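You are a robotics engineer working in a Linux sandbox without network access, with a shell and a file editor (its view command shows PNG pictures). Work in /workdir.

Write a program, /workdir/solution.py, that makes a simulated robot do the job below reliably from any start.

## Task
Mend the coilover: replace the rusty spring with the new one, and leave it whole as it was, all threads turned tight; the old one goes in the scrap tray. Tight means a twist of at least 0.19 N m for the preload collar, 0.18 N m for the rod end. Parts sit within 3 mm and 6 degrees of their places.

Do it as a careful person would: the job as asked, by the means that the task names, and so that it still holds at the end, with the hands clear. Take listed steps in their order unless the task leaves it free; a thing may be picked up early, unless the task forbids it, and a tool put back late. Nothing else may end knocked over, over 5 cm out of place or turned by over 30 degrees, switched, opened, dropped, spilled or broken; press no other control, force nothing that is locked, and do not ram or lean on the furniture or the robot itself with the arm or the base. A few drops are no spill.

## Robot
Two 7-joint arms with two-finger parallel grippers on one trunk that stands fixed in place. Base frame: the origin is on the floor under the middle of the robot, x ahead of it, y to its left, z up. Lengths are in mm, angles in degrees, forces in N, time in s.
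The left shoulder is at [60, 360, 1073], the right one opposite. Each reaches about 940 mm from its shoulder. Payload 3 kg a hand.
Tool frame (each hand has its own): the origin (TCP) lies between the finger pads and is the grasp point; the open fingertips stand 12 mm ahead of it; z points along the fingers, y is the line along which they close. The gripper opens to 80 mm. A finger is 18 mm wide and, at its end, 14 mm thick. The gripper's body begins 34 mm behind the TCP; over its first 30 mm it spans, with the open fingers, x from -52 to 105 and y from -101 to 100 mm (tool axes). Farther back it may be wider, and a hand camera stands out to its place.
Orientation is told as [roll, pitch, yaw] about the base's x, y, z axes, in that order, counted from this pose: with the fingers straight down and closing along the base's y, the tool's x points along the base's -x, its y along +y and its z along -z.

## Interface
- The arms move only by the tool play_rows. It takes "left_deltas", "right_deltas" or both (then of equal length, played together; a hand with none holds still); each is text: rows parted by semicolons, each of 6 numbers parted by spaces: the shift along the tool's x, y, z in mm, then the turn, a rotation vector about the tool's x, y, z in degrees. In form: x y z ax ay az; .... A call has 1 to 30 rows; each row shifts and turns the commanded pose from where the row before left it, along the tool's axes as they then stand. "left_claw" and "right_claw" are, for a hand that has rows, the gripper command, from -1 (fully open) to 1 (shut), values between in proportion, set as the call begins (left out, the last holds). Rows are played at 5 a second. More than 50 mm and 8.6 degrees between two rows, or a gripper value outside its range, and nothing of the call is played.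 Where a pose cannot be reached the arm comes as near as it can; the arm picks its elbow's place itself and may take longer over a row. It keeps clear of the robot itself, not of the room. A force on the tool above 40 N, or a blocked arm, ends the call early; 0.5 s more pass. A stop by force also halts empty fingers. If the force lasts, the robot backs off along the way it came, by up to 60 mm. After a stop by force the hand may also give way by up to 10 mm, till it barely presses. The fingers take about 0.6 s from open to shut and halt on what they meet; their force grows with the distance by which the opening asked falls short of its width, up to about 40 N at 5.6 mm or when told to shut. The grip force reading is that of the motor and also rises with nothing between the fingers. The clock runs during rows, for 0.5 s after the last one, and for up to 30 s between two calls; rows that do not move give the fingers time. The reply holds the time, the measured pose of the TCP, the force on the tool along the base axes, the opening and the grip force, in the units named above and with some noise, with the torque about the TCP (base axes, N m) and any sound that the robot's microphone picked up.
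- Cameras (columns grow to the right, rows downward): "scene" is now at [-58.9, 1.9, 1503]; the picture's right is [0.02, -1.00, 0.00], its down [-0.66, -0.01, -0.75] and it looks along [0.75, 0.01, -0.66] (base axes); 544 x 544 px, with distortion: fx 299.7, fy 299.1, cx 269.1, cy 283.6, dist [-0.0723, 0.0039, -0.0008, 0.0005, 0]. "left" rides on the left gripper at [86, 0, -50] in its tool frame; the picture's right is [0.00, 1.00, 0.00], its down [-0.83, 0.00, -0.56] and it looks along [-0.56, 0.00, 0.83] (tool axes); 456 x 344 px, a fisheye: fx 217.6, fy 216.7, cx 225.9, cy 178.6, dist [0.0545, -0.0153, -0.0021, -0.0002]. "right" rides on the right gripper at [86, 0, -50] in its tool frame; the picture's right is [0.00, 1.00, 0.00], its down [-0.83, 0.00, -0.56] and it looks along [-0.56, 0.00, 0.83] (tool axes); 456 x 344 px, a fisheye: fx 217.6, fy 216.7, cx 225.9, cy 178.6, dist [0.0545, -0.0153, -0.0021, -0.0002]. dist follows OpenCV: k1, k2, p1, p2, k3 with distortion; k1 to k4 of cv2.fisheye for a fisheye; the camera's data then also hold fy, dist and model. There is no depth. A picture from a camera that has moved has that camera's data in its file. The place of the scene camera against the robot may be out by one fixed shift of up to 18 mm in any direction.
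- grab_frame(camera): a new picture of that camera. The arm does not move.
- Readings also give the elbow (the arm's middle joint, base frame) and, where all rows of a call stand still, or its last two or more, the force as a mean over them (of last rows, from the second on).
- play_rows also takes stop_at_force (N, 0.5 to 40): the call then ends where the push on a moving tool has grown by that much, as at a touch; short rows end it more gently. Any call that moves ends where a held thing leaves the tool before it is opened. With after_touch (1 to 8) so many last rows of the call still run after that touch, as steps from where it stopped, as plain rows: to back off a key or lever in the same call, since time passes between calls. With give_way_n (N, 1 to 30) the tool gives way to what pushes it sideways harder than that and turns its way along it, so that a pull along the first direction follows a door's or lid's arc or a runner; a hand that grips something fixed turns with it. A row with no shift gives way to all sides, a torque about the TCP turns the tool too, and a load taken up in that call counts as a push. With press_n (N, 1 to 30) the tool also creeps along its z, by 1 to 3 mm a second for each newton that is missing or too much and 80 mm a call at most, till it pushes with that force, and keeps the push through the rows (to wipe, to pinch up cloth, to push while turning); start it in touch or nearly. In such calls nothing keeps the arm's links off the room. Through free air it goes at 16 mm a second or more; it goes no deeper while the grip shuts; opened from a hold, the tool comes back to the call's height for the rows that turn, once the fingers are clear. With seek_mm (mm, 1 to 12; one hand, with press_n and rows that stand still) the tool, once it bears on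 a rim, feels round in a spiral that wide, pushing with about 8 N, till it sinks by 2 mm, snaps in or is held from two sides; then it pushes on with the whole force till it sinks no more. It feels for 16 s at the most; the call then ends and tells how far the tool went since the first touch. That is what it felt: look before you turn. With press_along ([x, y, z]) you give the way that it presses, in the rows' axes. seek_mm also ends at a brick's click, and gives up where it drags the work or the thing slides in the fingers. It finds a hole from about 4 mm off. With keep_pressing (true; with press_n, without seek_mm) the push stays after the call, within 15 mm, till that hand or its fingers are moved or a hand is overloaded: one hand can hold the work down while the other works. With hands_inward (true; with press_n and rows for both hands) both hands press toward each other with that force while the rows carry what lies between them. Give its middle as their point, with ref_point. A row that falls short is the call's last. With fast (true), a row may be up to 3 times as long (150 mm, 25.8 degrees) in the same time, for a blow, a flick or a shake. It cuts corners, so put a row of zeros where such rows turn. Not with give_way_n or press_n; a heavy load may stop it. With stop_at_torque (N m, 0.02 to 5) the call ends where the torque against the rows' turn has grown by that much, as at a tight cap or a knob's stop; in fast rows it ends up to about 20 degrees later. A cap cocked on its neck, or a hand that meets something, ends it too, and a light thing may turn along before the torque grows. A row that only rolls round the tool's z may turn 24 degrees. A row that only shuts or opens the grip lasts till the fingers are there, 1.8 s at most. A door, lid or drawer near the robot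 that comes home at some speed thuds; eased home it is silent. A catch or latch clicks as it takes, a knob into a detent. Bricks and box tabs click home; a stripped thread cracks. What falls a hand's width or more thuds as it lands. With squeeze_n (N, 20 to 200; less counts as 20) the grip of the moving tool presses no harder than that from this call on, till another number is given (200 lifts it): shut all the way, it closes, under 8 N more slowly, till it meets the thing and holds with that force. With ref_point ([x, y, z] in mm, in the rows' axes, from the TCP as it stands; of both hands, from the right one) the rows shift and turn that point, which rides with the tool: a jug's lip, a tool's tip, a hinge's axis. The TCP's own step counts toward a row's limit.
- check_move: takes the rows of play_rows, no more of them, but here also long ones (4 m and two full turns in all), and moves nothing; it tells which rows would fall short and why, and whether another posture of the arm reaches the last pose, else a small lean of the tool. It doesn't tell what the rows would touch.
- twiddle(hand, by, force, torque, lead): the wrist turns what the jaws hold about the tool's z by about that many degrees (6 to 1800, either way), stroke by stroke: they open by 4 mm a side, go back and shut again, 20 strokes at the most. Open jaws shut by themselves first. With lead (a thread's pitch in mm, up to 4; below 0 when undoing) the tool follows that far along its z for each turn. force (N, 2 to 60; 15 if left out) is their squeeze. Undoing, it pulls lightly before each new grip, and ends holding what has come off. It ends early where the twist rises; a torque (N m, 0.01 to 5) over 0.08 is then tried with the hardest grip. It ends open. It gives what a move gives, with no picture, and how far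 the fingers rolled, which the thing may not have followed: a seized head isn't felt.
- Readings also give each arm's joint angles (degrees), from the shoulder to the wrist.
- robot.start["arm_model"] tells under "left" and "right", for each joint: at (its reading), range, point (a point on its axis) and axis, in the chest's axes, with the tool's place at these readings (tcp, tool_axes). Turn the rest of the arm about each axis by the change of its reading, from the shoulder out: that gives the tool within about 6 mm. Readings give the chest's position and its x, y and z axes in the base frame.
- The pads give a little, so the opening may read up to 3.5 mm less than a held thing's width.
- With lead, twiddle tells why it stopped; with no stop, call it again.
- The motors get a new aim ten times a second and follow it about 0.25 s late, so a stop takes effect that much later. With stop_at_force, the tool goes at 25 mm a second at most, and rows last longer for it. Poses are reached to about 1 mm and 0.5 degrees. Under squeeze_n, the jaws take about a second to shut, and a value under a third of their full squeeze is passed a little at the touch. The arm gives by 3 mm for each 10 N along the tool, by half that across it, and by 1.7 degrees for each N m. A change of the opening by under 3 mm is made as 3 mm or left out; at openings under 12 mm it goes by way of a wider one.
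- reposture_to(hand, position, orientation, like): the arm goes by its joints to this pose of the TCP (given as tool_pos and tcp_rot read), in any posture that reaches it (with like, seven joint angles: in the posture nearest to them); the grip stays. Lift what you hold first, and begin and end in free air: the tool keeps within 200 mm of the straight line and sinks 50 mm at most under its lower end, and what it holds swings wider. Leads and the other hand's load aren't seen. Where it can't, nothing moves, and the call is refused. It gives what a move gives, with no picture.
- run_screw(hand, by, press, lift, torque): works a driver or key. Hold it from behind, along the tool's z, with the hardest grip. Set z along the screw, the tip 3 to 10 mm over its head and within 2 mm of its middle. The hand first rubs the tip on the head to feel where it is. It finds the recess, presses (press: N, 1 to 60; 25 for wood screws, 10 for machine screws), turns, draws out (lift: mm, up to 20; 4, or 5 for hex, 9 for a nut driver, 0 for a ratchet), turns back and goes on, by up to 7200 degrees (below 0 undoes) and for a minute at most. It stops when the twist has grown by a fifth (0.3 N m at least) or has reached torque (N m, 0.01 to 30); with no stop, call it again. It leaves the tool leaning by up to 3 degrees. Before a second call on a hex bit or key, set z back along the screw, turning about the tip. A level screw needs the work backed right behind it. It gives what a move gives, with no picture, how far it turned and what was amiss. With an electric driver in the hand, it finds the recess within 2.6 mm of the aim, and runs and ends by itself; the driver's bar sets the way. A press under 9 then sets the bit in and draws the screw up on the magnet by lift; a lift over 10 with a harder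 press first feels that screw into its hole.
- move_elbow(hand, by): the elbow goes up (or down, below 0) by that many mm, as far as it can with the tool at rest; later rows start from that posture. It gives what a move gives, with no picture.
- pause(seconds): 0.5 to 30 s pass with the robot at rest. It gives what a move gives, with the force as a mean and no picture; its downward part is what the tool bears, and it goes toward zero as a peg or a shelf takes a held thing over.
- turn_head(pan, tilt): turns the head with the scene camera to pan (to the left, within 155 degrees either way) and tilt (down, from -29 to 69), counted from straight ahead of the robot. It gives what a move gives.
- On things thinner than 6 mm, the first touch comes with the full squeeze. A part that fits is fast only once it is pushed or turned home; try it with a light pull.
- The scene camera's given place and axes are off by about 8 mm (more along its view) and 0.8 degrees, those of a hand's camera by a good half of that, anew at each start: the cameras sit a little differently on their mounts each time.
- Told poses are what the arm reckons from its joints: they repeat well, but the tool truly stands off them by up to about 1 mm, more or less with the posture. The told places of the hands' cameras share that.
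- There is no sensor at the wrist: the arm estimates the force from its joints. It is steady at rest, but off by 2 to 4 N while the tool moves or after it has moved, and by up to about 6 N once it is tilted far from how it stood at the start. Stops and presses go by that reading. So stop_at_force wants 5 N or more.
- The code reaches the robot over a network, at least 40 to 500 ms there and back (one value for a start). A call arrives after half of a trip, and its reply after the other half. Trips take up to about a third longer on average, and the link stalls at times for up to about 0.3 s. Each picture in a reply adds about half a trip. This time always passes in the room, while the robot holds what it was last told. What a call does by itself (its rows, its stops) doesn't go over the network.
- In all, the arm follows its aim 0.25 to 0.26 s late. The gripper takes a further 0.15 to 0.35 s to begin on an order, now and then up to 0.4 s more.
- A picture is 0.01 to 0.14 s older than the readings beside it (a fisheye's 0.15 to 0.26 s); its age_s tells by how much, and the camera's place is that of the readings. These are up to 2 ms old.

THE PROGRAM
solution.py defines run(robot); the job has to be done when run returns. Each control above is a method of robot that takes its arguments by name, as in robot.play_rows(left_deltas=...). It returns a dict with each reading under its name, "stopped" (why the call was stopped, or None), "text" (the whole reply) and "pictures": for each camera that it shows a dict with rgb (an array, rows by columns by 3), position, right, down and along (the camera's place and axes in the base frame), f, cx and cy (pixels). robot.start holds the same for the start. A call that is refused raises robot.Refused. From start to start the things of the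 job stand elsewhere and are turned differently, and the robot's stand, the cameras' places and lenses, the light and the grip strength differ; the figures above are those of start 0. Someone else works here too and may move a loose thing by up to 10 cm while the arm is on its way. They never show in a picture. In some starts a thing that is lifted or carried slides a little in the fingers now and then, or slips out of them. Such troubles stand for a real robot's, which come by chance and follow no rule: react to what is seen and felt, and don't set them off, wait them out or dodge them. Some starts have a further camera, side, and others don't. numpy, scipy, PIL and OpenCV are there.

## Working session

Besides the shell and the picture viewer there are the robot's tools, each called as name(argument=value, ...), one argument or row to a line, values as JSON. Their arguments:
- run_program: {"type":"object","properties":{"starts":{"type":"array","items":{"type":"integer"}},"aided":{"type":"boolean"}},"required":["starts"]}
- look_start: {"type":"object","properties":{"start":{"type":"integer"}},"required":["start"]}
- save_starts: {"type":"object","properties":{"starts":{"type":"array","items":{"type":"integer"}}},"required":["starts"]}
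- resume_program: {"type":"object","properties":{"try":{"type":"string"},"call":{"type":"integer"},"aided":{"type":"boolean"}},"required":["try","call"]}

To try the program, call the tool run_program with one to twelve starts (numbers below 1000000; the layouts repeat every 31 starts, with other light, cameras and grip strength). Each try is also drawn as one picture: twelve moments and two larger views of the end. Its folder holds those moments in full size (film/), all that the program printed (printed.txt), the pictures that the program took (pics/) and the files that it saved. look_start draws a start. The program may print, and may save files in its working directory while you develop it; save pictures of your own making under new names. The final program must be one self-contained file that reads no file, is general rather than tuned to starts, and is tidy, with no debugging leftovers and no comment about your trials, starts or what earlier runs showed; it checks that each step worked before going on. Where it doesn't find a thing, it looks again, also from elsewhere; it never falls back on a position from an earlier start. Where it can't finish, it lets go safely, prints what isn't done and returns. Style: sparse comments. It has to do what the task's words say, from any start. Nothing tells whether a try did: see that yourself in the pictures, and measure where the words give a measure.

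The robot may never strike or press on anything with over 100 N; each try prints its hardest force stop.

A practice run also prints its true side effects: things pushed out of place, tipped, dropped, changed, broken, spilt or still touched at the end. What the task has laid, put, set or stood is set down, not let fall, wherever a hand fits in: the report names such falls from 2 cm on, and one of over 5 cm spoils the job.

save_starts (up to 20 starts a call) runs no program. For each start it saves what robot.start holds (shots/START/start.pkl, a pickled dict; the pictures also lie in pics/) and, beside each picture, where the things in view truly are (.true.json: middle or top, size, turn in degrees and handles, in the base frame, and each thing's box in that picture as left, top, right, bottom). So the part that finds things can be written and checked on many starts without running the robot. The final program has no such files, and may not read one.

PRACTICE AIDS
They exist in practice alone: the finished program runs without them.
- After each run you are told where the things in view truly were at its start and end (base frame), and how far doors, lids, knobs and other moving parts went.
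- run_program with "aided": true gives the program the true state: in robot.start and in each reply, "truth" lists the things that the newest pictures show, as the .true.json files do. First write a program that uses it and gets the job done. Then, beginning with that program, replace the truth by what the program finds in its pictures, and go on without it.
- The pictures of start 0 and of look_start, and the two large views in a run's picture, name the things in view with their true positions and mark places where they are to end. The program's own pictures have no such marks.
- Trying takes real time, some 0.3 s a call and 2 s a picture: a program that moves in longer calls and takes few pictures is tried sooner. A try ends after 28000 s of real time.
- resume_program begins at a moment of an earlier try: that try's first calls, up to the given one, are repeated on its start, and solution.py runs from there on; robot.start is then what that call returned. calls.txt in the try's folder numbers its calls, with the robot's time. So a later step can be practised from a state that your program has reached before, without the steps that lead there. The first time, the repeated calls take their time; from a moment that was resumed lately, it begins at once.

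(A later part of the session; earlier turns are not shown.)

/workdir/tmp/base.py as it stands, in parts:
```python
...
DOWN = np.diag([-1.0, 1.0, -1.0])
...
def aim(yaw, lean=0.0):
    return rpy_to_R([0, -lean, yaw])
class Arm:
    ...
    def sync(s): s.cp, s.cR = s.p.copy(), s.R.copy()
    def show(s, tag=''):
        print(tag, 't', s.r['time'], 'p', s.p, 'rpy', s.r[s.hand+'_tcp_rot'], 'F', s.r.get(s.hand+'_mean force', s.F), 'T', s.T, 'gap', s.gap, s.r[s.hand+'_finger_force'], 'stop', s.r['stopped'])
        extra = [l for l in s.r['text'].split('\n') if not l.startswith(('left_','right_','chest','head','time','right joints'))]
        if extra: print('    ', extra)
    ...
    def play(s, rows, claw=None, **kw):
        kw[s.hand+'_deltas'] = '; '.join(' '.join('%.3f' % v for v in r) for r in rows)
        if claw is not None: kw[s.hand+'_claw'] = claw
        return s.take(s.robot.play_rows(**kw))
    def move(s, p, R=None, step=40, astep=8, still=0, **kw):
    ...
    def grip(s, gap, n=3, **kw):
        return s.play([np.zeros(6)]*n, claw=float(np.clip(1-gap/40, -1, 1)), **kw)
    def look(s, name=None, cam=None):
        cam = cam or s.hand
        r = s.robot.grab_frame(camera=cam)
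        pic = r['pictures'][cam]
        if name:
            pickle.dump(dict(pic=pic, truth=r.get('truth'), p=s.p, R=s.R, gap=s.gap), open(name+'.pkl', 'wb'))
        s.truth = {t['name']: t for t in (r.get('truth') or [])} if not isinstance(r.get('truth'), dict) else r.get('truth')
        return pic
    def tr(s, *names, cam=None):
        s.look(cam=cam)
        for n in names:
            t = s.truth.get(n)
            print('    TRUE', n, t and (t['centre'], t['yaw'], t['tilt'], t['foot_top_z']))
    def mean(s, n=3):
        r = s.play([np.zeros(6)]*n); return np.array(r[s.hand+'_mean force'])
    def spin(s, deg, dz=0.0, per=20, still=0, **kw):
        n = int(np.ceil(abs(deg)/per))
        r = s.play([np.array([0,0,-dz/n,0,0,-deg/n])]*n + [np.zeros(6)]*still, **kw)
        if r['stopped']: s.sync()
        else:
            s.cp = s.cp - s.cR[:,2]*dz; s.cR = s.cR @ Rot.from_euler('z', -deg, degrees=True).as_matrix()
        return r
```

```bash
cd /workdir; cat $(ls -d runs/* | tail -1)/printed.txt
```

```text
turn t 99.4 p [ 808.3 -129.8  973.6] rpy [0.0, 0.0, 90.1] F [0.44, -0.75, 0.92] T [0.07 0.   0.1 ] gap 11.1 39.9 stop None
pull t 101.4 p [ 808.7 -129.5  973.9] rpy [0.2, 0.1, 90.0] F [0.57, -0.71, -5.13] T [ 0.08 -0.07  0.02] gap 11.1 40.2 stop None
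    TRUE rod end ([808.0, -130.0, 964.0], -90.0, 0, [943.0, 986.0])
    TRUE damper ([808.0, -130.0, 850.0], -88.0, 0, [752.0, 949.0])
turn t 113.7 p [ 808.4 -129.7  974.6] rpy [0.0, 0.1, 89.8] F [-1.11, -0.47, 2.08] T [ 0.19 -0.17 -0.02] gap 11.1 40.1 stop None
pull t 115.6 p [ 808.6 -129.6  974.7] rpy [0.0, 0.1, 89.8] F [-0.86, 0.04, -1.73] T [ 0.15 -0.17 -0.03] gap 11.1 40.4 stop None
    TRUE rod end ([808.0, -130.0, 965.0], 90.0, 0, [943.0, 986.0])
    TRUE damper ([808.0, -130.0, 850.0], -87.0, 0, [752.0, 948.0])
pull t 117.9 p [ 808.3 -129.7  976.9] rpy [0.0, 0.1, 89.8] F [-0.66, -0.99, -4.2] T [ 0.2 -0.1 -0.1] gap 11.1 40.0 stop None
    TRUE rod end ([808.0, -130.0, 967.0], 90.0, 0, [945.0, 988.0])
    TRUE damper ([808.0, -130.0, 852.0], -87.0, 0, [754.0, 950.0])
turn t 130.2 p [ 807.9 -130.   975.1] rpy [-0.1, 0.1, 89.9] F [0.23, -0.83, 2.6] T [ 0.19 -0.14 -0.07] gap 11.1 40.0 stop None
pull t 132.2 p [ 808.5 -129.9  975.4] rpy [0.1, 0.1, 89.9] F [-0.01, -0.53, -4.34] T [ 0.16  0.07 -0.04] gap 11.1 39.7 stop None
    TRUE rod end ([808.0, -130.0, 966.0], -90.0, 0, [944.0, 987.0])
    TRUE damper ([808.0, -130.0, 850.0], -87.0, 0, [752.0, 948.0])
turn t 144.3 p [ 808.5 -129.8  976.2] rpy [0.0, 0.2, 89.9] F [-0.89, -2.28, 1.94] T [ 0.32 -0.06 -0.03] gap 11.1 39.8 stop None
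pull t 146.3 p [ 808.6 -129.8  976.2] rpy [0.0, 0.2, 89.8] F [-0.64, -2.16, -3.03] T [ 0.33 -0.07 -0.07] gap 11.1 40.2 stop None
    TRUE rod end ([808.0, -130.0, 966.0], 90.0, 0, [944.0, 987.0])
    TRUE damper ([808.0, -130.0, 850.0], -87.0, 0, [752.0, 948.0])
turn t 158.3 p [ 808.3 -129.6  977.3] rpy [-0.1, 0.0, 89.7] F [0.0, -1.09, 1.3] T [0.18 0.07 0.07] gap 11.1 40.3 stop None
pull t 160.3 p [ 808.4 -129.5  977.3] rpy [0.0, 0.0, 89.7] F [0.06, -0.85, -3.36] T [0.2  0.07 0.04] gap 11.1 39.6 stop None
    TRUE rod end ([808.0, -130.0, 967.0], -90.0, 0, [945.0, 988.0])
    TRUE damper ([808.0, -130.0, 850.0], -87.0, 0, [752.0, 948.0])
turn t 172.5 p [ 808.2 -129.9  978. ] rpy [-0.1, 0.1, 89.7] F [-0.7, -0.21, 1.29] T [ 0.13  0.05 -0.06] gap 11.1 39.8 stop None
pull t 174.4 p [ 808.4 -129.9  978. ] rpy [-0.1, 0.1, 89.7] F [-0.72, -0.3, -4.02] T [ 0.11  0.05 -0.08] gap 11.1 40.3 stop None
    TRUE rod end ([808.0, -130.0, 967.0], 90.0, 0, [946.0, 989.0])
    TRUE damper ([808.0, -130.0, 850.0], -87.0, 0, [752.0, 948.0])
turn t 186.3 p [ 808.  -129.5  978.7] rpy [-0.1, 0.0, 89.8] F [0.15, -1.36, 2.04] T [-0.05 -0.11 -0.05] gap 11.1 39.9 stop None
pull t 188.3 p [ 808.2 -129.6  978.7] rpy [0.0, -0.1, 89.7] F [-0.35, -1.4, -2.86] T [ 0.02 -0.06 -0.07] gap 11.1 40.4 stop None
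    TRUE rod end ([808.0, -130.0, 968.0], -90.0, 0, [946.0, 989.0])
    TRUE damper ([808.0, -130.0, 850.0], -87.0, 0, [752.0, 948.0])
turn t 200.6 p [ 808.1 -129.2  979.5] rpy [0.2, 0.0, 89.9] F [0.21, 0.03, 1.28] T [ 0.05  0.06 -0.16] gap 11.1 39.8 stop None
pull t 202.5 p [ 807.9 -129.1  981.9] rpy [0.2, 0.0, 89.9] F [0.04, 0.01, 0.38] T [ 0.06 -0.03 -0.14] gap 11.1 40.0 stop None
    TRUE rod end ([808.0, -130.0, 970.0], 90.0, 0, [949.0, 992.0])
    TRUE damper ([808.0, -130.0, 850.0], -87.0, 0, [752.0, 948.0])
pull t 204.8 p [ 808.3 -129.2  984.5] rpy [0.3, 0.0, 89.9] F [-0.93, -0.85, 1.73] T [ 0.2  -0.16 -0.04] gap 11.1 39.6 stop None
    TRUE rod end ([808.0, -130.0, 973.0], 90.0, 0, [951.0, 994.0])
    TRUE damper ([808.0, -130.0, 850.0], -87.0, 0, [752.0, 948.0])
off t 208.3 p [ 808.1 -129.6 1010. ] rpy [0.2, 0.0, 89.9] F [-0.83, -0.96, 0.01] T [ 0.14 -0.02  0.04] gap 11.1 39.8 stop None
    TRUE rod end ([808.0, -130.0, 998.0], 90.0, 0, [977.0, 1020.0])
    TRUE damper ([808.0, -130.0, 850.0], -87.0, 0, [752.0, 948.0])
```

```bash
cd /workdir && tail -3 runs/004_start0/calls.txt; cat tmp/base.py > solution.py; cat >> solution.py <<'E'
def run(robot):
    a = Arm(robot, 'right')
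    a.move([808,-130,990], aim(90,0), still=2)
    a.spin(100, still=3); a.show('above')
    for z in (980,979,978,977,976):
        a.move([808,-130,z+1.5], step=2, still=3); a.show('z%d'%z)
    a.tr('rod end','damper')
    for k in range(16):
        r = a.spin(-180, dz=-0.625, per=12, still=3, stop_at_torque=0.15); a.show('turn'); a.tr('rod end')
        if r['stopped']: break
        if k == 0:
            p = a.cp.copy()
            a.move(p+[0,0,4], step=1, still=3); a.show('pull'); a.tr('rod end','damper')
            a.move(p, step=1, still=1)
        a.grip(44); a.spin(180)
        a.grip(0, n=6, squeeze_n=40)
    a.mean(); a.show('rest')
    for k in range(12):
        a.spin(-2, per=1, still=2); a.show('turn')
        if k%3==2: a.tr('rod end','damper')
        if abs(a.T[2])>0.5: break
    a.tr('rod end','damper')
    a.grip(44); a.show('open'); a.tr('rod end','damper', 'top spring seat')
E
```

```text
106 205.0 s grab_frame
107 208.3 s play_rows
108 208.5 s grab_frame
```

resume_program(
  try="runs/004_start0",
  call=108,
  aided=true,
)

```text
start 0: the program ran to its end; ended at 291 s after 48 calls; force stops 0; side effects: none; picture: runs/005_start0/film.png
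truly, at the start (base frame, mm): damper middle [808.0, -130.0, 850.0], turned -90.0 degrees; spring guide middle [808.0, -130.0, 822.0], turned -89.0 degrees; bump stop middle [808.0, -130.0, 893.0], turned -90.0 degrees; spring middle [689.0, -189.0, 793.0], turned 127.0 degrees; top spring seat middle [808.0, -130.0, 929.0], turned -90.0 degrees; preload collar middle [808.0, -130.0, 810.0], turned -90.0 degrees; rod end middle [808.0, -130.0, 960.0], turned -90.0 degrees; rusty spring middle [808.0, -130.0, 872.0], turned -90.0 degrees; scrap top [822.0, 85.0, 744.0], turned -90.0 degrees
truly, at the end (base frame, mm): damper middle [808.0, -130.0, 850.0], turned -91.0 degrees; bump stop middle [809.0, -130.0, 893.0], turned -89.0 degrees; spring middle [689.0, -189.0, 793.0], turned 127.0 degrees; top spring seat middle [808.0, -130.0, 929.0], turned -90.0 degrees; preload collar middle [808.0, -130.0, 810.0], turned -91.0 degrees; rod end middle [808.0, -130.0, 966.0], turned -39.0 degrees; rusty spring middle [808.0, -130.0, 872.0], turned -90.0 degrees; scrap top [822.0, 85.0, 744.0], turned -90.0 degrees; leaflet middle [1052.0, -63.0, 873.0], turned -89.0 degrees; scrap tray middle [822.0, 85.0, 760.0], turned -90.0 degrees; peg board middle [793.0, -420.0, 749.0], turned -90.0 degrees
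1.91, 0.77] T [0.26 0.03 0.12] gap 11.1 40.1 stop None
turn t 271.8 p [ 808.4 -129.6  976.9] rpy [-0.1, -0.1, 161.1] F [-0.52, -2.01, 1.81] T [ 0.22  0.05 -0.1 ] gap 11.1 40.2 stop None
turn t 273.3 p [ 808.4 -129.6  976.9] rpy [-0.1, -0.1, 159.3] F [0.28, -1.04, 0.53] T [ 0.16  0.04 -0.06] gap 11.1 39.8 stop None
    TRUE rod end ([808.0, -130.0, 966.0], -21.0, 0, [944.0, 987.0])
    TRUE damper ([808.0, -130.0, 850.0], -91.0, 0, [752.0, 948.0])
turn t 275.3 p [ 808.5 -129.6  976.9] rpy [-0.1, -0.1, 157.4] F [-0.46, -0.91, 1.06] T [ 0.17 -0.03 -0.1 ] gap 11.1 40.1 stop None
turn t 276.8 p [ 808.5 -129.5  976.9] rpy [-0.1, -0.2, 155.2] F [-0.89, -0.31, 0.22] T [ 0.07 -0.1  -0.08] gap 11.1 39.9 stop None
turn t 278.4 p [ 808.5 -129.5  976.9] rpy [-0.1, -0.2, 153.3] F [-1.1, -1.36, 0.7] T [ 0.28 -0.06 -0.03] gap 11.1 40.0 stop None
    TRUE rod end ([808.0, -130.0, 966.0], -27.0, 0, [944.0, 987.0])
    TRUE damper ([808.0, -130.0, 850.0], -91.0, 0, [752.0, 948.0])
turn t 280.3 p [ 808.5 -129.5  976.9] rpy [-0.1, -0.2, 151.4] F [0.74, -0.21, 0.43] T [ 0.04 -0.01 -0.06] gap 11.1 40.1 stop None
turn t 281.9 p [ 808.5 -129.5  976.9] rpy [-0.1, -0.2, 149.3] F [1.07, -1.69, 1.01] T [ 0.21  0.08 -0.07] gap 11.1 40.1 stop None
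turn t 283.4 p [ 808.5 -129.5  976.9] rpy [-0.1, -0.2, 147.3] F [0.59, -1.06, 1.73] T [ 0.24  0.14 -0.03] gap 11.1 40.1 stop None
    TRUE rod end ([808.0, -130.0, 966.0], -33.0, 0, [944.0, 987.0])
    TRUE damper ([808.0, -130.0, 850.0], -91.0, 0, [752.0, 948.0])
turn t 285.4 p [ 808.5 -129.5  976.9] rpy [-0.1, -0.2, 145.4] F [-0.45, 0.05, 2.13] T [ 0.07  0.08 -0.06] gap 11.1 39.6 stop None
turn t 286.9 p [ 808.5 -129.5  976.9] rpy [-0.1, -0.2, 143.2] F [0.34, 1.66, 1.4] T [-0.08  0.08 -0.12] gap 11.1 39.1 stop None
turn t 288.5 p [ 808.5 -129.5  976.9] rpy [-0.1, -0.2, 141.3] F [-0.02, 0.07, 0.43] T [ 0.07  0.04 -0.05] gap 11.1 39.8 stop None
    TRUE rod end ([808.0, -130.0, 966.0], -39.0, 0, [944.0, 987.0])
    TRUE damper ([808.0, -130.0, 850.0], -91.0, 0, [752.0, 948.0])
    TRUE rod end ([808.0, -130.0, 966.0], -39.0, 0, [944.0, 987.0])
    TRUE damper ([808.0, -130.0, 850.0], -91.0, 0, [752.0, 948.0])
open t 291.0 p [ 808.5 -129.5  976.9] rpy [-0.1, -0.3, 141.3] F [-0.06, -0.1, 0.39] T [ 0.06  0.05 -0.05] gap 43.9 0.0 stop None
    TRUE rod end ([808.0, -130.0, 966.0], -39.0, 0, [944.0, 987.0])
    TRUE damper ([808.0, -130.0, 850.0], -91.0, 0, [752.0, 948.0])
    TRUE top spring seat ([808.0, -130.0, 929.0], -90.0, 0, [920.0, 939.0])
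```

```bash
cd /workdir; cat $(ls -d runs/* | tail -1)/printed.txt
```

```text
above t 212.4 p [ 808.8 -129.8  990.2] rpy [0.2, 0.0, -170.0] F [-0.27, -0.66, 1.02] T [ 0.21  0.   -0.03] gap 11.1 39.8 stop None
z980 t 214.8 p [ 808.4 -129.4  981.2] rpy [0.2, 0.0, -170.0] F [-1.3, 0.28, -0.63] T [ 0.06 -0.02  0.01] gap 11.1 39.9 stop None
z979 t 216.3 p [ 808.6 -129.4  979.7] rpy [0.1, 0.0, -170.0] F [-1.06, -0.12, 0.34] T [ 0.05 -0.08  0.09] gap 11.1 40.6 stop None
z978 t 217.8 p [ 808.7 -129.4  979.7] rpy [0.1, 0.0, -170.0] F [-0.48, -0.31, 1.24] T [ 0.07 -0.05  0.11] gap 11.1 40.4 stop None
z977 t 219.5 p [ 808.6 -129.4  979.7] rpy [0.1, 0.0, -170.0] F [-0.67, -0.45, 3.82] T [ 0.08 -0.04  0.11] gap 11.1 40.1 stop None
z976 t 221.0 p [ 808.6 -129.4  979.7] rpy [0.1, 0.1, -170.0] F [-0.8, -0.63, 5.78] T [ 0.07 -0.01  0.11] gap 11.1 40.2 stop None
    TRUE rod end ([809.0, -130.0, 968.0], -170.0, 0, [946.0, 989.0])
    TRUE damper ([808.0, -130.0, 850.0], -89.0, 0, [752.0, 948.0])
turn t 225.9 p [ 808.1 -129.7  978.9] rpy [-0.1, 0.1, 10.1] F [0.03, -1.43, 4.2] T [ 0.23 -0.02 -0.13] gap 11.1 40.4 stop None
    TRUE rod end ([808.0, -130.0, 967.0], 10.0, 0, [946.0, 989.0])
pull t 228.5 p [ 808.2 -129.7  979. ] rpy [0.0, 0.1, 10.1] F [-0.37, -1.34, -4.82] T [ 0.24 -0.04 -0.14] gap 11.1 40.0 stop None
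    TRUE rod end ([808.0, -130.0, 967.0], 10.0, 0, [946.0, 989.0])
    TRUE damper ([808.0, -130.0, 850.0], -89.0, 0, [752.0, 948.0])
turn t 242.7 p [ 808.4 -129.7  977. ] rpy [0.0, -0.1, 9.9] F [0.5, 0.02, 0.62] T [ 0.05  0.14 -0.12] gap 11.1 39.8 stop None
    TRUE rod end ([808.0, -130.0, 966.0], -170.0, 0, [945.0, 988.0])
turn t 257.7 p [ 808.8 -129.6  976.7] rpy [0.0, 0.0, 10.2] F [-1.47, 0.81, 1.68] T [-0.07 -0.28 -0.06] gap 11.1 40.4 stop None
    TRUE rod end ([808.0, -130.0, 966.0], 10.0, 0, [944.0, 987.0])
turn t 266.9 p [ 808.3 -129.7  977. ] rpy [-0.1, -0.1, 165.0] F [-0.1 -1.4  0.5] T [0.22 0.01 0.04] gap 11.1 39.6 stop stopped in row 3 (right hand): the torque grew by the amount asked; the commanded pose is now the measured one
     ['stopped in row 3 (right hand): the torque grew by the amount asked; the commanded pose is now the measured one']
    TRUE rod end ([808.0, -130.0, 966.0], -15.0, 0, [944.0, 987.0])
rest t 268.7 p [ 808.3 -129.7  977. ] rpy [-0.1, -0.1, 165.0] F [-0.21, -1.41, 0.46] T [ 0.26 -0.01  0.04] gap 11.1 40.0 stop None
turn t 270.3 p [ 808.4 -129.6  976.9] rpy [-0.1, -0.1, 163.3] F [-0.29, -1.91, 0.77] T [0.26 0.03 0.12] gap 11.1 40.1 stop None
turn t 271.8 p [ 808.4 -129.6  976.9] rpy [-0.1, -0.1, 161.1] F [-0.52, -2.01, 1.81] T [ 0.22  0.05 -0.1 ] gap 11.1 40.2 stop None
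turn t 273.3 p [ 808.4 -129.6  976.9] rpy [-0.1, -0.1, 159.3] F [0.28, -1.04, 0.53] T [ 0.16  0.04 -0.06] gap 11.1 39.8 stop None
    TRUE rod end ([808.0, -130.0, 966.0], -21.0, 0, [944.0, 987.0])
    TRUE damper ([808.0, -130.0, 850.0], -91.0, 0, [752.0, 948.0])
turn t 275.3 p [ 808.5 -129.6  976.9] rpy [-0.1, -0.1, 157.4] F [-0.46, -0.91, 1.06] T [ 0.17 -0.03 -0.1 ] gap 11.1 40.1 stop None
turn t 276.8 p [ 808.5 -129.5  976.9] rpy [-0.1, -0.2, 155.2] F [-0.89, -0.31, 0.22] T [ 0.07 -0.1  -0.08] gap 11.1 39.9 stop None
turn t 278.4 p [ 808.5 -129.5  976.9] rpy [-0.1, -0.2, 153.3] F [-1.1, -1.36, 0.7] T [ 0.28 -0.06 -0.03] gap 11.1 40.0 stop None
    TRUE rod end ([808.0, -130.0, 966.0], -27.0, 0, [944.0, 987.0])
    TRUE damper ([808.0, -130.0, 850.0], -91.0, 0, [752.0, 948.0])
turn t 280.3 p [ 808.5 -129.5  976.9] rpy [-0.1, -0.2, 151.4] F [0.74, -0.21, 0.43] T [ 0.04 -0.01 -0.06] gap 11.1 40.1 stop None
turn t 281.9 p [ 808.5 -129.5  976.9] rpy [-0.1, -0.2, 149.3] F [1.07, -1.69, 1.01] T [ 0.21  0.08 -0.07] gap 11.1 40.1 stop None
turn t 283.4 p [ 808.5 -129.5  976.9] rpy [-0.1, -0.2, 147.3] F [0.59, -1.06, 1.73] T [ 0.24  0.14 -0.03] gap 11.1 40.1 stop None
    TRUE rod end ([808.0, -130.0, 966.0], -33.0, 0, [944.0, 987.0])
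    TRUE damper ([808.0, -130.0, 850.0], -91.0, 0, [752.0, 948.0])
turn t 285.4 p [ 808.5 -129.5  976.9] rpy [-0.1, -0.2, 145.4] F [-0.45, 0.05, 2.13] T [ 0.07  0.08 -0.06] gap 11.1 39.6 stop None
turn t 286.9 p [ 808.5 -129.5  976.9] rpy [-0.1, -0.2, 143.2] F [0.34, 1.66, 1.4] T [-0.08  0.08 -0.12] gap 11.1 39.1 stop None
turn t 288.5 p [ 808.5 -129.5  976.9] rpy [-0.1, -0.2, 141.3] F [-0.02, 0.07, 0.43] T [ 0.07  0.04 -0.05] gap 11.1 39.8 stop None
    TRUE rod end ([808.0, -130.0, 966.0], -39.0, 0, [944.0, 987.0])
    TRUE damper ([808.0, -130.0, 850.0], -91.0, 0, [752.0, 948.0])
    TRUE rod end ([808.0, -130.0, 966.0], -39.0, 0, [944.0, 987.0])
    TRUE damper ([808.0, -130.0, 850.0], -91.0, 0, [752.0, 948.0])
open t 291.0 p [ 808.5 -129.5  976.9] rpy [-0.1, -0.3, 141.3] F [-0.06, -0.1, 0.39] T [ 0.06  0.05 -0.05] gap 43.9 0.0 stop None
    TRUE rod end ([808.0, -130.0, 966.0], -39.0, 0, [944.0, 987.0])
    TRUE damper ([808.0, -130.0, 850.0], -91.0, 0, [752.0, 948.0])
    TRUE top spring seat ([808.0, -130.0, 929.0], -90.0, 0, [920.0, 939.0])
```

```bash
cd /workdir; tail -1 runs/005_start0/calls.txt; cat tmp/base.py > solution.py; cat >> solution.py <<'E'
def run(robot):
    a = Arm(robot, 'right')
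    a.move([808.3,-129.7,974.5], aim(141.3,0), still=2)
    for k in range(16):
        a.grip(0, n=6, squeeze_n=40)
        r = a.spin(-180, dz=-0.625, per=8, still=3, stop_at_torque=0.3); a.show('turn'); a.tr('rod end')
        if r['stopped']: break
        a.grip(44); a.spin(180)
    a.mean(); a.show('rest')
    a.spin(40, per=4, still=2); a.show('back')
    for k in range(50):
        a.spin(-2, per=1, still=2); print(a.r['right_tcp_rot'][2], round(Rot.from_matrix(a.cR@DOWN).as_euler('xyz',degrees=True)[2],1), a.T[2], a.gap, a.p[2], a.r['stopped'], [l for l in a.r['text'].split('\n') if 'sound' in l or 'heard' in l or 'crack' in l])
        if k%8==7: a.tr('rod end','damper')
    a.tr('rod end','damper')
    a.grip(44); a.show('open'); a.tr('rod end','damper', 'top spring seat')
E
```

```text
156 291.2 s grab_frame
```

resume_program(
  try="runs/005_start0",
  call=156,
  aided=true,
)

```text
start 0: the program ran to its end; ended at 507 s after 105 calls; force stops 0; side effects: none; picture: runs/006_start0/film.png
truly, at the start (base frame, mm): damper middle [808.0, -130.0, 850.0], turned -90.0 degrees; spring guide middle [808.0, -130.0, 822.0], turned -89.0 degrees; bump stop middle [808.0, -130.0, 893.0], turned -90.0 degrees; spring middle [689.0, -189.0, 793.0], turned 127.0 degrees; top spring seat middle [808.0, -130.0, 929.0], turned -90.0 degrees; preload collar middle [808.0, -130.0, 810.0], turned -90.0 degrees; rod end middle [808.0, -130.0, 960.0], turned -90.0 degrees; rusty spring middle [808.0, -130.0, 872.0], turned -90.0 degrees; scrap top [822.0, 85.0, 744.0], turned -90.0 degrees
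truly, at the end (base frame, mm): damper middle [808.0, -130.0, 850.0], turned -90.0 degrees; spring guide middle [808.0, -130.0, 822.0], turned -88.0 degrees; bump stop middle [809.0, -130.0, 893.0], turned -88.0 degrees; spring middle [689.0, -189.0, 793.0], turned 127.0 degrees; top spring seat middle [808.0, -130.0, 929.0], turned -89.0 degrees; preload collar middle [808.0, -130.0, 810.0], turned -90.0 degrees; rod end middle [808.0, -130.0, 960.0], turned -173.0 degrees; rusty spring middle [808.0, -130.0, 872.0], turned -89.0 degrees; scrap top [822.0, 85.0, 744.0], turned -90.0 degrees; leaflet middle [1052.0, -63.0, 873.0], turned -89.0 degrees; scrap tray middle [822.0, 85.0, 760.0], turned -90.0 degrees; peg board middle [793.0, -420.0, 749.0], turned -90.0 degrees
0.17 11.1 974.1 None []
11.0 11.3 0.13 11.1 974.1 None []
    TRUE rod end ([808.0, -131.0, 960.0], -169.0, 0, [939.0, 982.0])
    TRUE damper ([808.0, -131.0, 850.0], -93.0, 0, [752.0, 948.0])
9.1 9.3 0.25 11.1 974.1 None []
7.3 7.3 0.31 11.1 974.1 None []
5.1 5.3 0.29 11.1 974.1 None []
3.7 3.3 0.48 11.1 974.1 None []
2.1 1.3 0.66 11.3 974.1 None []
-0.2 -0.7 0.59 11.8 974.1 None []
-1.8 -2.7 0.73 12.1 974.2 None []
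-3.7 -4.7 0.93 12.3 974.2 None []
    TRUE rod end ([807.0, -130.0, 960.0], -176.0, 0, [939.0, 982.0])
    TRUE damper ([808.0, -130.0, 850.0], -93.0, 0, [752.0, 948.0])
-5.7 -6.7 0.96 13.1 974.2 None []
-7.7 -8.7 0.92 13.8 974.2 None []
-9.6 -10.7 1.03 14.4 974.2 None []
-11.4 -12.7 1.04 15.0 974.2 None []
-13.5 -14.7 1.09 15.9 974.1 None []
-15.4 -16.7 1.08 16.6 974.1 None []
-17.1 -18.7 1.15 17.2 974.1 None []
-18.8 -20.7 1.41 17.9 974.2 None []
    TRUE rod end ([808.0, -130.0, 960.0], -177.0, 0, [939.0, 982.0])
    TRUE damper ([808.0, -130.0, 850.0], -93.0, 0, [752.0, 948.0])
-21.7 -22.7 0.86 18.9 974.1 None []
-23.8 -24.7 0.87 19.5 974.0 None []
-25.7 -26.7 0.82 20.0 974.1 None []
-27.8 -28.7 0.86 20.5 974.2 None []
-29.8 -30.7 0.8 21.1 974.2 None []
-31.8 -32.7 0.89 21.4 974.2 None []
-33.7 -34.7 0.91 21.8 974.2 None []
-35.7 -36.7 0.8 22.4 974.3 None []
    TRUE rod end ([810.0, -132.0, 960.0], -176.0, 1, [939.0, 982.0])
    TRUE damper ([809.0, -131.0, 850.0], -93.0, 1, [752.0, 949.0])
-37.9 -38.7 0.79 22.8 974.4 None []
-40.1 -40.7 0.78 23.1 974.5 None []
-41.9 -42.7 0.73 23.5 974.5 None []
-43.9 -44.7 0.79 23.8 974.5 None []
-46.2 -46.7 0.7 23.7 974.6 None []
-47.5 -47.5 -0.05 0.0 974.2 stopped in row 1 (right hand): the held thing left the tool; the commanded pose is now the measured one []
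-49.2 -49.5 -0.16 0.0 974.2 None []
-51.4 -51.5 -0.05 0.0 973.9 None []
    TRUE rod end ([818.0, -139.0, 961.0], -173.0, 4, [939.0, 983.0])
    TRUE damper ([812.0, -134.0, 851.0], -90.0, 4, [751.0, 951.0])
-53.5 -53.5 -0.03 0.0 973.8 None []
-55.1 -55.5 -0.16 0.0 973.8 None []
    TRUE rod end ([817.0, -140.0, 961.0], -173.0, 4, [939.0, 983.0])
    TRUE damper ([812.0, -135.0, 851.0], -90.0, 4, [751.0, 951.0])
open t 507.0 p [ 806.1 -125.4  974.2] rpy [0.2, 0.3, -55.2] F [-0.09, -0.22, 3.21] T [0.07 0.04 0.03] gap 44.1 0.1 stop None
    TRUE rod end ([808.0, -130.0, 960.0], -173.0, 0, [939.0, 982.0])
    TRUE damper ([808.0, -130.0, 850.0], -90.0, 0, [752.0, 948.0])
    TRUE top spring seat ([808.0, -130.0, 929.0], -89.0, 0, [920.0, 939.0])
```

```bash
cd /workdir; cat $(ls -d runs/* | tail -1)/printed.txt
```

```text
turn t 301.8 p [ 807.7 -130.   973.9] rpy [0.0, 0.0, -38.9] F [-1.72, -0.61, 2.35] T [ 0.42  0.04 -0.05] gap 11.1 40.1 stop None
    TRUE rod end ([808.0, -131.0, 965.0], 141.0, 0, [944.0, 987.0])
turn t 318.4 p [ 807.8 -130.   973.5] rpy [0.0, -0.1, -39.0] F [0.33, -0.87, 1.75] T [0.2  0.08 0.  ] gap 11.1 40.2 stop None
    TRUE rod end ([807.0, -130.0, 965.0], -39.0, 0, [943.0, 986.0])
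turn t 332.8 p [ 808.1 -129.9  973.3] rpy [0.0, -0.1, -39.2] F [-0.21, -0.96, 1.04] T [ 0.19 -0.15  0.03] gap 11.1 39.6 stop None
    TRUE rod end ([807.0, -130.0, 964.0], 141.0, 0, [942.0, 985.0])
turn t 349.3 p [ 808.2 -130.1  973.9] rpy [0.0, 0.1, -39.0] F [-2.65, -0.29, 0.72] T [ 0.12 -0.24  0.02] gap 11.1 40.0 stop None
    TRUE rod end ([808.0, -130.0, 963.0], -39.0, 0, [942.0, 985.0])
turn t 364.8 p [ 808.  -130.1  973.9] rpy [0.0, 0.1, -39.0] F [-0.85, -0.09, 1.23] T [0.22 0.01 0.  ] gap 11.1 40.1 stop None
    TRUE rod end ([808.0, -130.0, 963.0], 141.0, 0, [941.0, 984.0])
turn t 380.4 p [ 808.  -129.9  974. ] rpy [0.1, 0.1, -39.1] F [-1.22, -0.96, 0.66] T [ 0.18 -0.1  -0.04] gap 11.1 40.3 stop None
    TRUE rod end ([808.0, -130.0, 962.0], -39.0, 0, [941.0, 983.0])
turn t 394.2 p [ 808.3 -130.   973.8] rpy [0.0, 0.1, -39.6] F [1.24, 0.3, 1.16] T [ 0.08  0.12 -0.11] gap 11.1 40.4 stop None
    TRUE rod end ([808.0, -130.0, 961.0], 140.0, 0, [940.0, 983.0])
turn t 408.0 p [ 807.9 -129.8  974. ] rpy [0.1, 0.1, -39.6] F [-0.71, 0.41, 2.12] T [ 0.23  0.08 -0.01] gap 11.1 39.8 stop None
    TRUE rod end ([808.0, -130.0, 961.0], -40.0, 0, [939.0, 982.0])
turn t 419.7 p [ 808.4 -129.8  974. ] rpy [0.1, -0.1, 3.3] F [-0.3 -0.4  1.9] T [ 0.05 -0.21  0.36] gap 11.1 40.1 stop stopped in row 19 (right hand): the torque grew by the amount asked; the commanded pose is now the measured one
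     ['stopped in row 19 (right hand): the torque grew by the amount asked; the commanded pose is now the measured one']
    TRUE rod end ([808.0, -130.0, 960.0], -176.0, 0, [939.0, 982.0])
rest t 421.4 p [ 808.3 -129.7  974. ] rpy [0.1, -0.1, 3.5] F [-0.14, -0.77, 1.92] T [ 0.08 -0.21  0.42] gap 11.1 39.8 stop None
back t 424.6 p [ 808.1 -129.4  974.1] rpy [-0.1, 0.0, 42.6] F [-1.39, -1.22, 1.0] T [ 0.18 -0.15  0.  ] gap 11.1 39.4 stop None
40.7 41.3 0.01 11.1 974.1 None []
38.7 39.3 0.0 11.1 974.1 None []
36.8 37.3 -0.02 11.1 974.1 None []
34.8 35.3 -0.12 11.1 974.1 None []
32.8 33.3 0.02 11.1 974.1 None []
30.9 31.3 -0.06 11.1 974.1 None []
28.8 29.3 -0.06 11.1 974.1 None []
26.8 27.3 0.08 11.1 974.1 None []
    TRUE rod end ([808.0, -131.0, 960.0], -153.0, 0, [939.0, 982.0])
    TRUE damper ([808.0, -131.0, 850.0], -93.0, 0, [752.0, 948.0])
24.8 25.3 0.06 11.1 974.1 None []
22.9 23.3 0.04 11.1 974.1 None []
20.8 21.3 0.11 11.1 974.1 None []
19.1 19.3 0.05 11.1 974.1 None []
16.8 17.3 0.1 11.1 974.1 None []
15.1 15.3 0.17 11.1 974.1 None []
13.0 13.3 0.17 11.1 974.1 None []
11.0 11.3 0.13 11.1 974.1 None []
    TRUE rod end ([808.0, -131.0, 960.0], -169.0, 0, [939.0, 982.0])
    TRUE damper ([808.0, -131.0, 850.0], -93.0, 0, [752.0, 948.0])
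9.1 9.3 0.25 11.1 974.1 None []
7.3 7.3 0.31 11.1 974.1 None []
5.1 5.3 0.29 11.1 974.1 None []
3.7 3.3 0.48 11.1 974.1 None []
2.1 1.3 0.66 11.3 974.1 None []
-0.2 -0.7 0.59 11.8 974.1 None []
-1.8 -2.7 0.73 12.1 974.2 None []
-3.7 -4.7 0.93 12.3 974.2 None []
    TRUE rod end ([807.0, -130.0, 960.0], -176.0, 0, [939.0, 982.0])
    TRUE damper ([808.0, -130.0, 850.0], -93.0, 0, [752.0, 948.0])
-5.7 -6.7 0.96 13.1 974.2 None []
-7.7 -8.7 0.92 13.8 974.2 None []
-9.6 -10.7 1.03 14.4 974.2 None []
-11.4 -12.7 1.04 15.0 974.2 None []
-13.5 -14.7 1.09 15.9 974.1 None []
-15.4 -16.7 1.08 16.6 974.1 None []
-17.1 -18.7 1.15 17.2 974.1 None []
-18.8 -20.7 1.41 17.9 974.2 None []
    TRUE rod end ([808.0, -130.0, 960.0], -177.0, 0, [939.0, 982.0])
    TRUE damper ([808.0, -130.0, 850.0], -93.0, 0, [752.0, 948.0])
-21.7 -22.7 0.86 18.9 974.1 None []
-23.8 -24.7 0.87 19.5 974.0 None []
-25.7 -26.7 0.82 20.0 974.1 None []
-27.8 -28.7 0.86 20.5 974.2 None []
-29.8 -30.7 0.8 21.1 974.2 None []
-31.8 -32.7 0.89 21.4 974.2 None []
-33.7 -34.7 0.91 21.8 974.2 None []
-35.7 -36.7 0.8 22.4 974.3 None []
    TRUE rod end ([810.0, -132.0, 960.0], -176.0, 1, [939.0, 982.0])
    TRUE damper ([809.0, -131.0, 850.0], -93.0, 1, [752.0, 949.0])
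-37.9 -38.7 0.79 22.8 974.4 None []
-40.1 -40.7 0.78 23.1 974.5 None []
-41.9 -42.7 0.73 23.5 974.5 None []
-43.9 -44.7 0.79 23.8 974.5 None []
-46.2 -46.7 0.7 23.7 974.6 None []
-47.5 -47.5 -0.05 0.0 974.2 stopped in row 1 (right hand): the held thing left the tool; the commanded pose is now the measured one []
-49.2 -49.5 -0.16 0.0 974.2 None []
-51.4 -51.5 -0.05 0.0 973.9 None []
    TRUE rod end ([818.0, -139.0, 961.0], -173.0, 4, [939.0, 983.0])
    TRUE damper ([812.0, -134.0, 851.0], -90.0, 4, [751.0, 951.0])
-53.5 -53.5 -0.03 0.0 973.8 None []
-55.1 -55.5 -0.16 0.0 973.8 None []
    TRUE rod end ([817.0, -140.0, 961.0], -173.0, 4, [939.0, 983.0])
    TRUE damper ([812.0, -135.0, 851.0], -90.0, 4, [751.0, 951.0])
open t 507.0 p [ 806.1 -125.4  974.2] rpy [0.2, 0.3, -55.2] F [-0.09, -0.22, 3.21] T [0.07 0.04 0.03] gap 44.1 0.1 stop None
    TRUE rod end ([808.0, -130.0, 960.0], -173.0, 0, [939.0, 982.0])
    TRUE damper ([808.0, -130.0, 850.0], -90.0, 0, [752.0, 948.0])
    TRUE top spring seat ([808.0, -130.0, 929.0], -89.0, 0, [920.0, 939.0])
```

```bash
cd /workdir
cat tmp/base.py > solution.py; cat >> solution.py <<'E'
SH = np.array([60,-360,1073.])
def reach(p,R):
    d = np.array(p)-207*R[:,2]-SH; a = d@R[:,2]; r = np.linalg.norm(d-a*R[:,2])
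    return np.hypot(a, r-88)
def az(p): return np.degrees(np.arctan2(p[1]-SH[1], p[0]-SH[0]))
Z = np.array([0,0,1.]); O = np.zeros(6)
def run(robot):
    a = Arm(robot, 'right')
    T = {t['name']: t for t in robot.start['truth']}
    cnt = [0]
    def see(tag, *names, cam=None):
        cnt[0] += 1
        a.look('%02d_%s' % (cnt[0], tag), cam); T.update(a.truth)
        for n in names:
            t = a.truth.get(n)
            print('    TRUE', tag, n, t and (t['centre'], t['yaw'], t['tilt'], t['foot_top_z'], 'rel', np.round(np.array(t['centre'])-a.p,1)))
    c = np.array(T['damper']['centre'][:2]+[0.])
    a.move([620,-250,1130], aim(0,0), still=2); see('survey', 'spring','peg board','scrap tray')
    y = az(c); u = np.array([np.cos(np.radians(y)), np.sin(np.radians(y)), 0])
    a.move(c-40*u+1020*Z, aim(y,25), still=2); see('cal')
    a.move(c+1005*Z, aim(0,0), still=2); see('cal')
    a.spin(90, still=2); see('cal')
    a.spin(90, still=2); see('cal')
    a.spin(-270, per=23, still=2, claw=0); see('cal')
    a.move(c+969*Z, step=15, still=2); see('pre_end')
    a.grip(0, n=1); a.show('grip'); see('held_end','rod end')
    for k in range(13):
        if k:
            a.play([O]*3+[[0,0,0,0,0,22.5]]*8, claw=0)
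        a.play([O]*4+[[0,0,-0.625/8,0,0,-22.5]]*8, claw=1); a.cp = a.cp+0.625*Z
        if k%4==0: a.show('turn')
    a.cR = aim(90,0)
    a.move(a.cp+20*Z, step=5, still=2); a.show('off'); see('held_end','rod end','damper')
    peg = c+[-15,-290,0]
    sp = np.array(T['spring']['centre'][:2]+[0.])
    d = sp-peg; yw = np.degrees(np.arctan2(d[1],d[0]))
    a.move(peg+1000*Z, aim(yw,0), still=2); see('peg_far','rod end','spring','peg board')
    a.move(peg+850*Z, still=2); see('peg','rod end')
    a.move(peg+795*Z, still=3); a.show('over peg'); see('peg','rod end')
    a.move(peg+772*Z, step=2, stop_at_force=6); a.show('on peg'); see('onpeg','rod end','peg board')
    a.grip(40, n=1); a.move(a.cp+50*Z, step=15, still=2); see('left_end','rod end')
    peg_pose = a.cp-50*Z, a.cR
    a.move(peg+1000*Z); a.move(c+985*Z, aim(0,0), still=2); see('pre_seat','top spring seat')
    a.move(c+944.5*Z, step=10, still=3); a.show('at seat'); a.grip(0, n=1); a.show('grip seat'); see('held_seat','top spring seat')
    a.move(c+990*Z, step=6, still=2); a.show('seat up'); see('held_seat','top spring seat','damper')
    spot = np.array([620,-480.,0])
    a.move(spot+990*Z, still=2); see('held_seat','top spring seat','spring')
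    a.move(spot+775*Z, still=2); see('held_seat','top spring seat')
    a.move(spot+755*Z, step=2, stop_at_force=6); a.show('seat down')
    a.grip(50, n=1); seat_pose = a.cp.copy(), a.cR
    a.move(a.cp+50*Z, step=15, still=2); see('left_seat','top spring seat')
    a.move(spot+1010*Z, claw=-1); a.move(c+990*Z, aim(y,10), still=2); see('pre_rusty','rusty spring')
    a.move(c+975*Z, aim(y,35), still=2); see('pre_rusty')
    a.move(c+917*Z, step=12, still=3); a.show('at rusty'); a.grip(0, n=1); a.show('grip rusty'); see('held_rusty','rusty spring')
    a.move(c+1070*Z, step=10, still=2); a.show('rusty up'); see('held_rusty','rusty spring','damper','spring guide','bump stop')
    tr = np.array(T['scrap']['top'][:2]+[0.])+[-5,-25,0]
    a.move(tr+1070*Z-30*u, aim(az(tr),35), still=2); see('held_rusty','rusty spring','scrap tray')
    a.move(tr+900*Z); a.move(tr+860*Z, still=2); see('held_rusty','rusty spring','scrap tray')
    a.move(tr+830*Z, step=3, stop_at_force=6); a.show('rusty down')
    a.grip(80, n=1); a.move(a.cp+50*Z, step=15, still=2); see('left_rusty','rusty spring')
    a.move(tr+1030*Z-30*u); a.move(c+1000*Z, aim(y,10), still=2); see('bare','damper','spring guide','bump stop','spring')
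    for k in range(3):
        sp = np.array(T['spring']['centre'][:2]+[0.]); ys = az(sp); us = np.array([np.cos(np.radians(ys)), np.sin(np.radians(ys)), 0])
        lean = next((l for l in range(30,66,5) if reach(sp+838*Z, aim(ys,l))<708), 55)
        if k==0: a.move(sp+1010*Z-40*us, aim(ys,lean), still=2); see('pre_new','spring')
        elif k==1: a.move(sp+890*Z, aim(ys,lean), still=2); a.show('over new'); see('pre_new','spring')
        else: a.move(sp+880*Z, aim(ys,lean), still=2)
    a.move(sp+838*Z, step=12, still=2); a.show('at new'); a.grip(0, n=1); a.show('grip new'); see('held_new','spring')
    a.move(sp+880*Z, step=10, still=2); see('held_new','spring')
    a.move(sp+1075*Z-20*us); a.move(c+1075*Z, aim(y,lean), still=2); a.show('new over'); see('held_new','spring')
    a.move(c+945*Z, step=10, still=2, stop_at_force=8); a.show('new mid'); see('held_new','spring','damper')
    a.move(c+910*Z, step=2, stop_at_force=6); a.show('new down'); see('held_new','spring','damper')
    a.grip(80, n=1); a.move(c+975*Z, step=15); a.move(c+990*Z, aim(y,5), still=2); see('left_new','spring','damper')
    a.move(spot+990*Z, seat_pose[1]); a.move(seat_pose[0]+50*Z, still=2, claw=-0.25); see('pre_seat2','top spring seat')
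    a.move(seat_pose[0]+0.3*Z, step=12, still=2); a.grip(0, n=1); a.show('grip seat'); see('held_seat','top spring seat')
    a.move(spot+995*Z); a.move(c+995*Z); a.move(c+980*Z, still=2); see('held_seat','top spring seat','damper')
    a.move(c+938*Z, step=2, stop_at_force=6); a.show('seat on'); see('held_seat','top spring seat','damper')
    a.grip(40, n=1); a.move(c+990*Z, step=15, still=2); see('left_seat2','top spring seat','spring','damper')
    a.move(peg+1000*Z, peg_pose[1]); a.move(peg_pose[0]+50*Z, still=2); see('pre_end2','rod end')
    a.move(peg_pose[0], step=12, still=2); a.grip(0, n=1); a.show('grip end'); see('held_end','rod end')
    a.move(a.cp+20*Z, step=5); a.move(peg+1000*Z); a.move(c+1000*Z, aim(90,0)); a.move(c+985*Z, still=2); see('held_end','rod end','damper')
    a.move(c+970*Z, step=1.5, stop_at_force=6); a.show('end on'); see('held_end','rod end','damper')
    a.move(a.cp-1*Z, aim(90,0))
    for k in range(12):
        if k:
            a.play([O]*3+[[0,0,0,0,0,-22.5]]*8, claw=0)
        a.play([O]*4+[[0,0,0.625/8,0,0,22.5]]*(8 if k<11 else 7), claw=1); a.cp = a.cp-0.625*Z
        if k==0: a.play([[0,0,-1,0,0,0]])
        if k%4==0 or k>9: a.show('turn')
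    a.sync(); see('held_end','rod end','damper')
    for k in range(20):
        a.spin(-3, per=1.5); print(a.r['right_tcp_rot'][2], a.T[2], a.gap)
        if a.T[2]>0.5: break
    see('held_end','rod end','damper')
    a.grip(40, n=1); a.move(c+1005*Z, step=15, still=2); see('done','rod end','damper','top spring seat','spring')
    a.move(c-100*u+1050*Z, aim(0,10), still=2); see('done')
E
```

```text
(no output)
```

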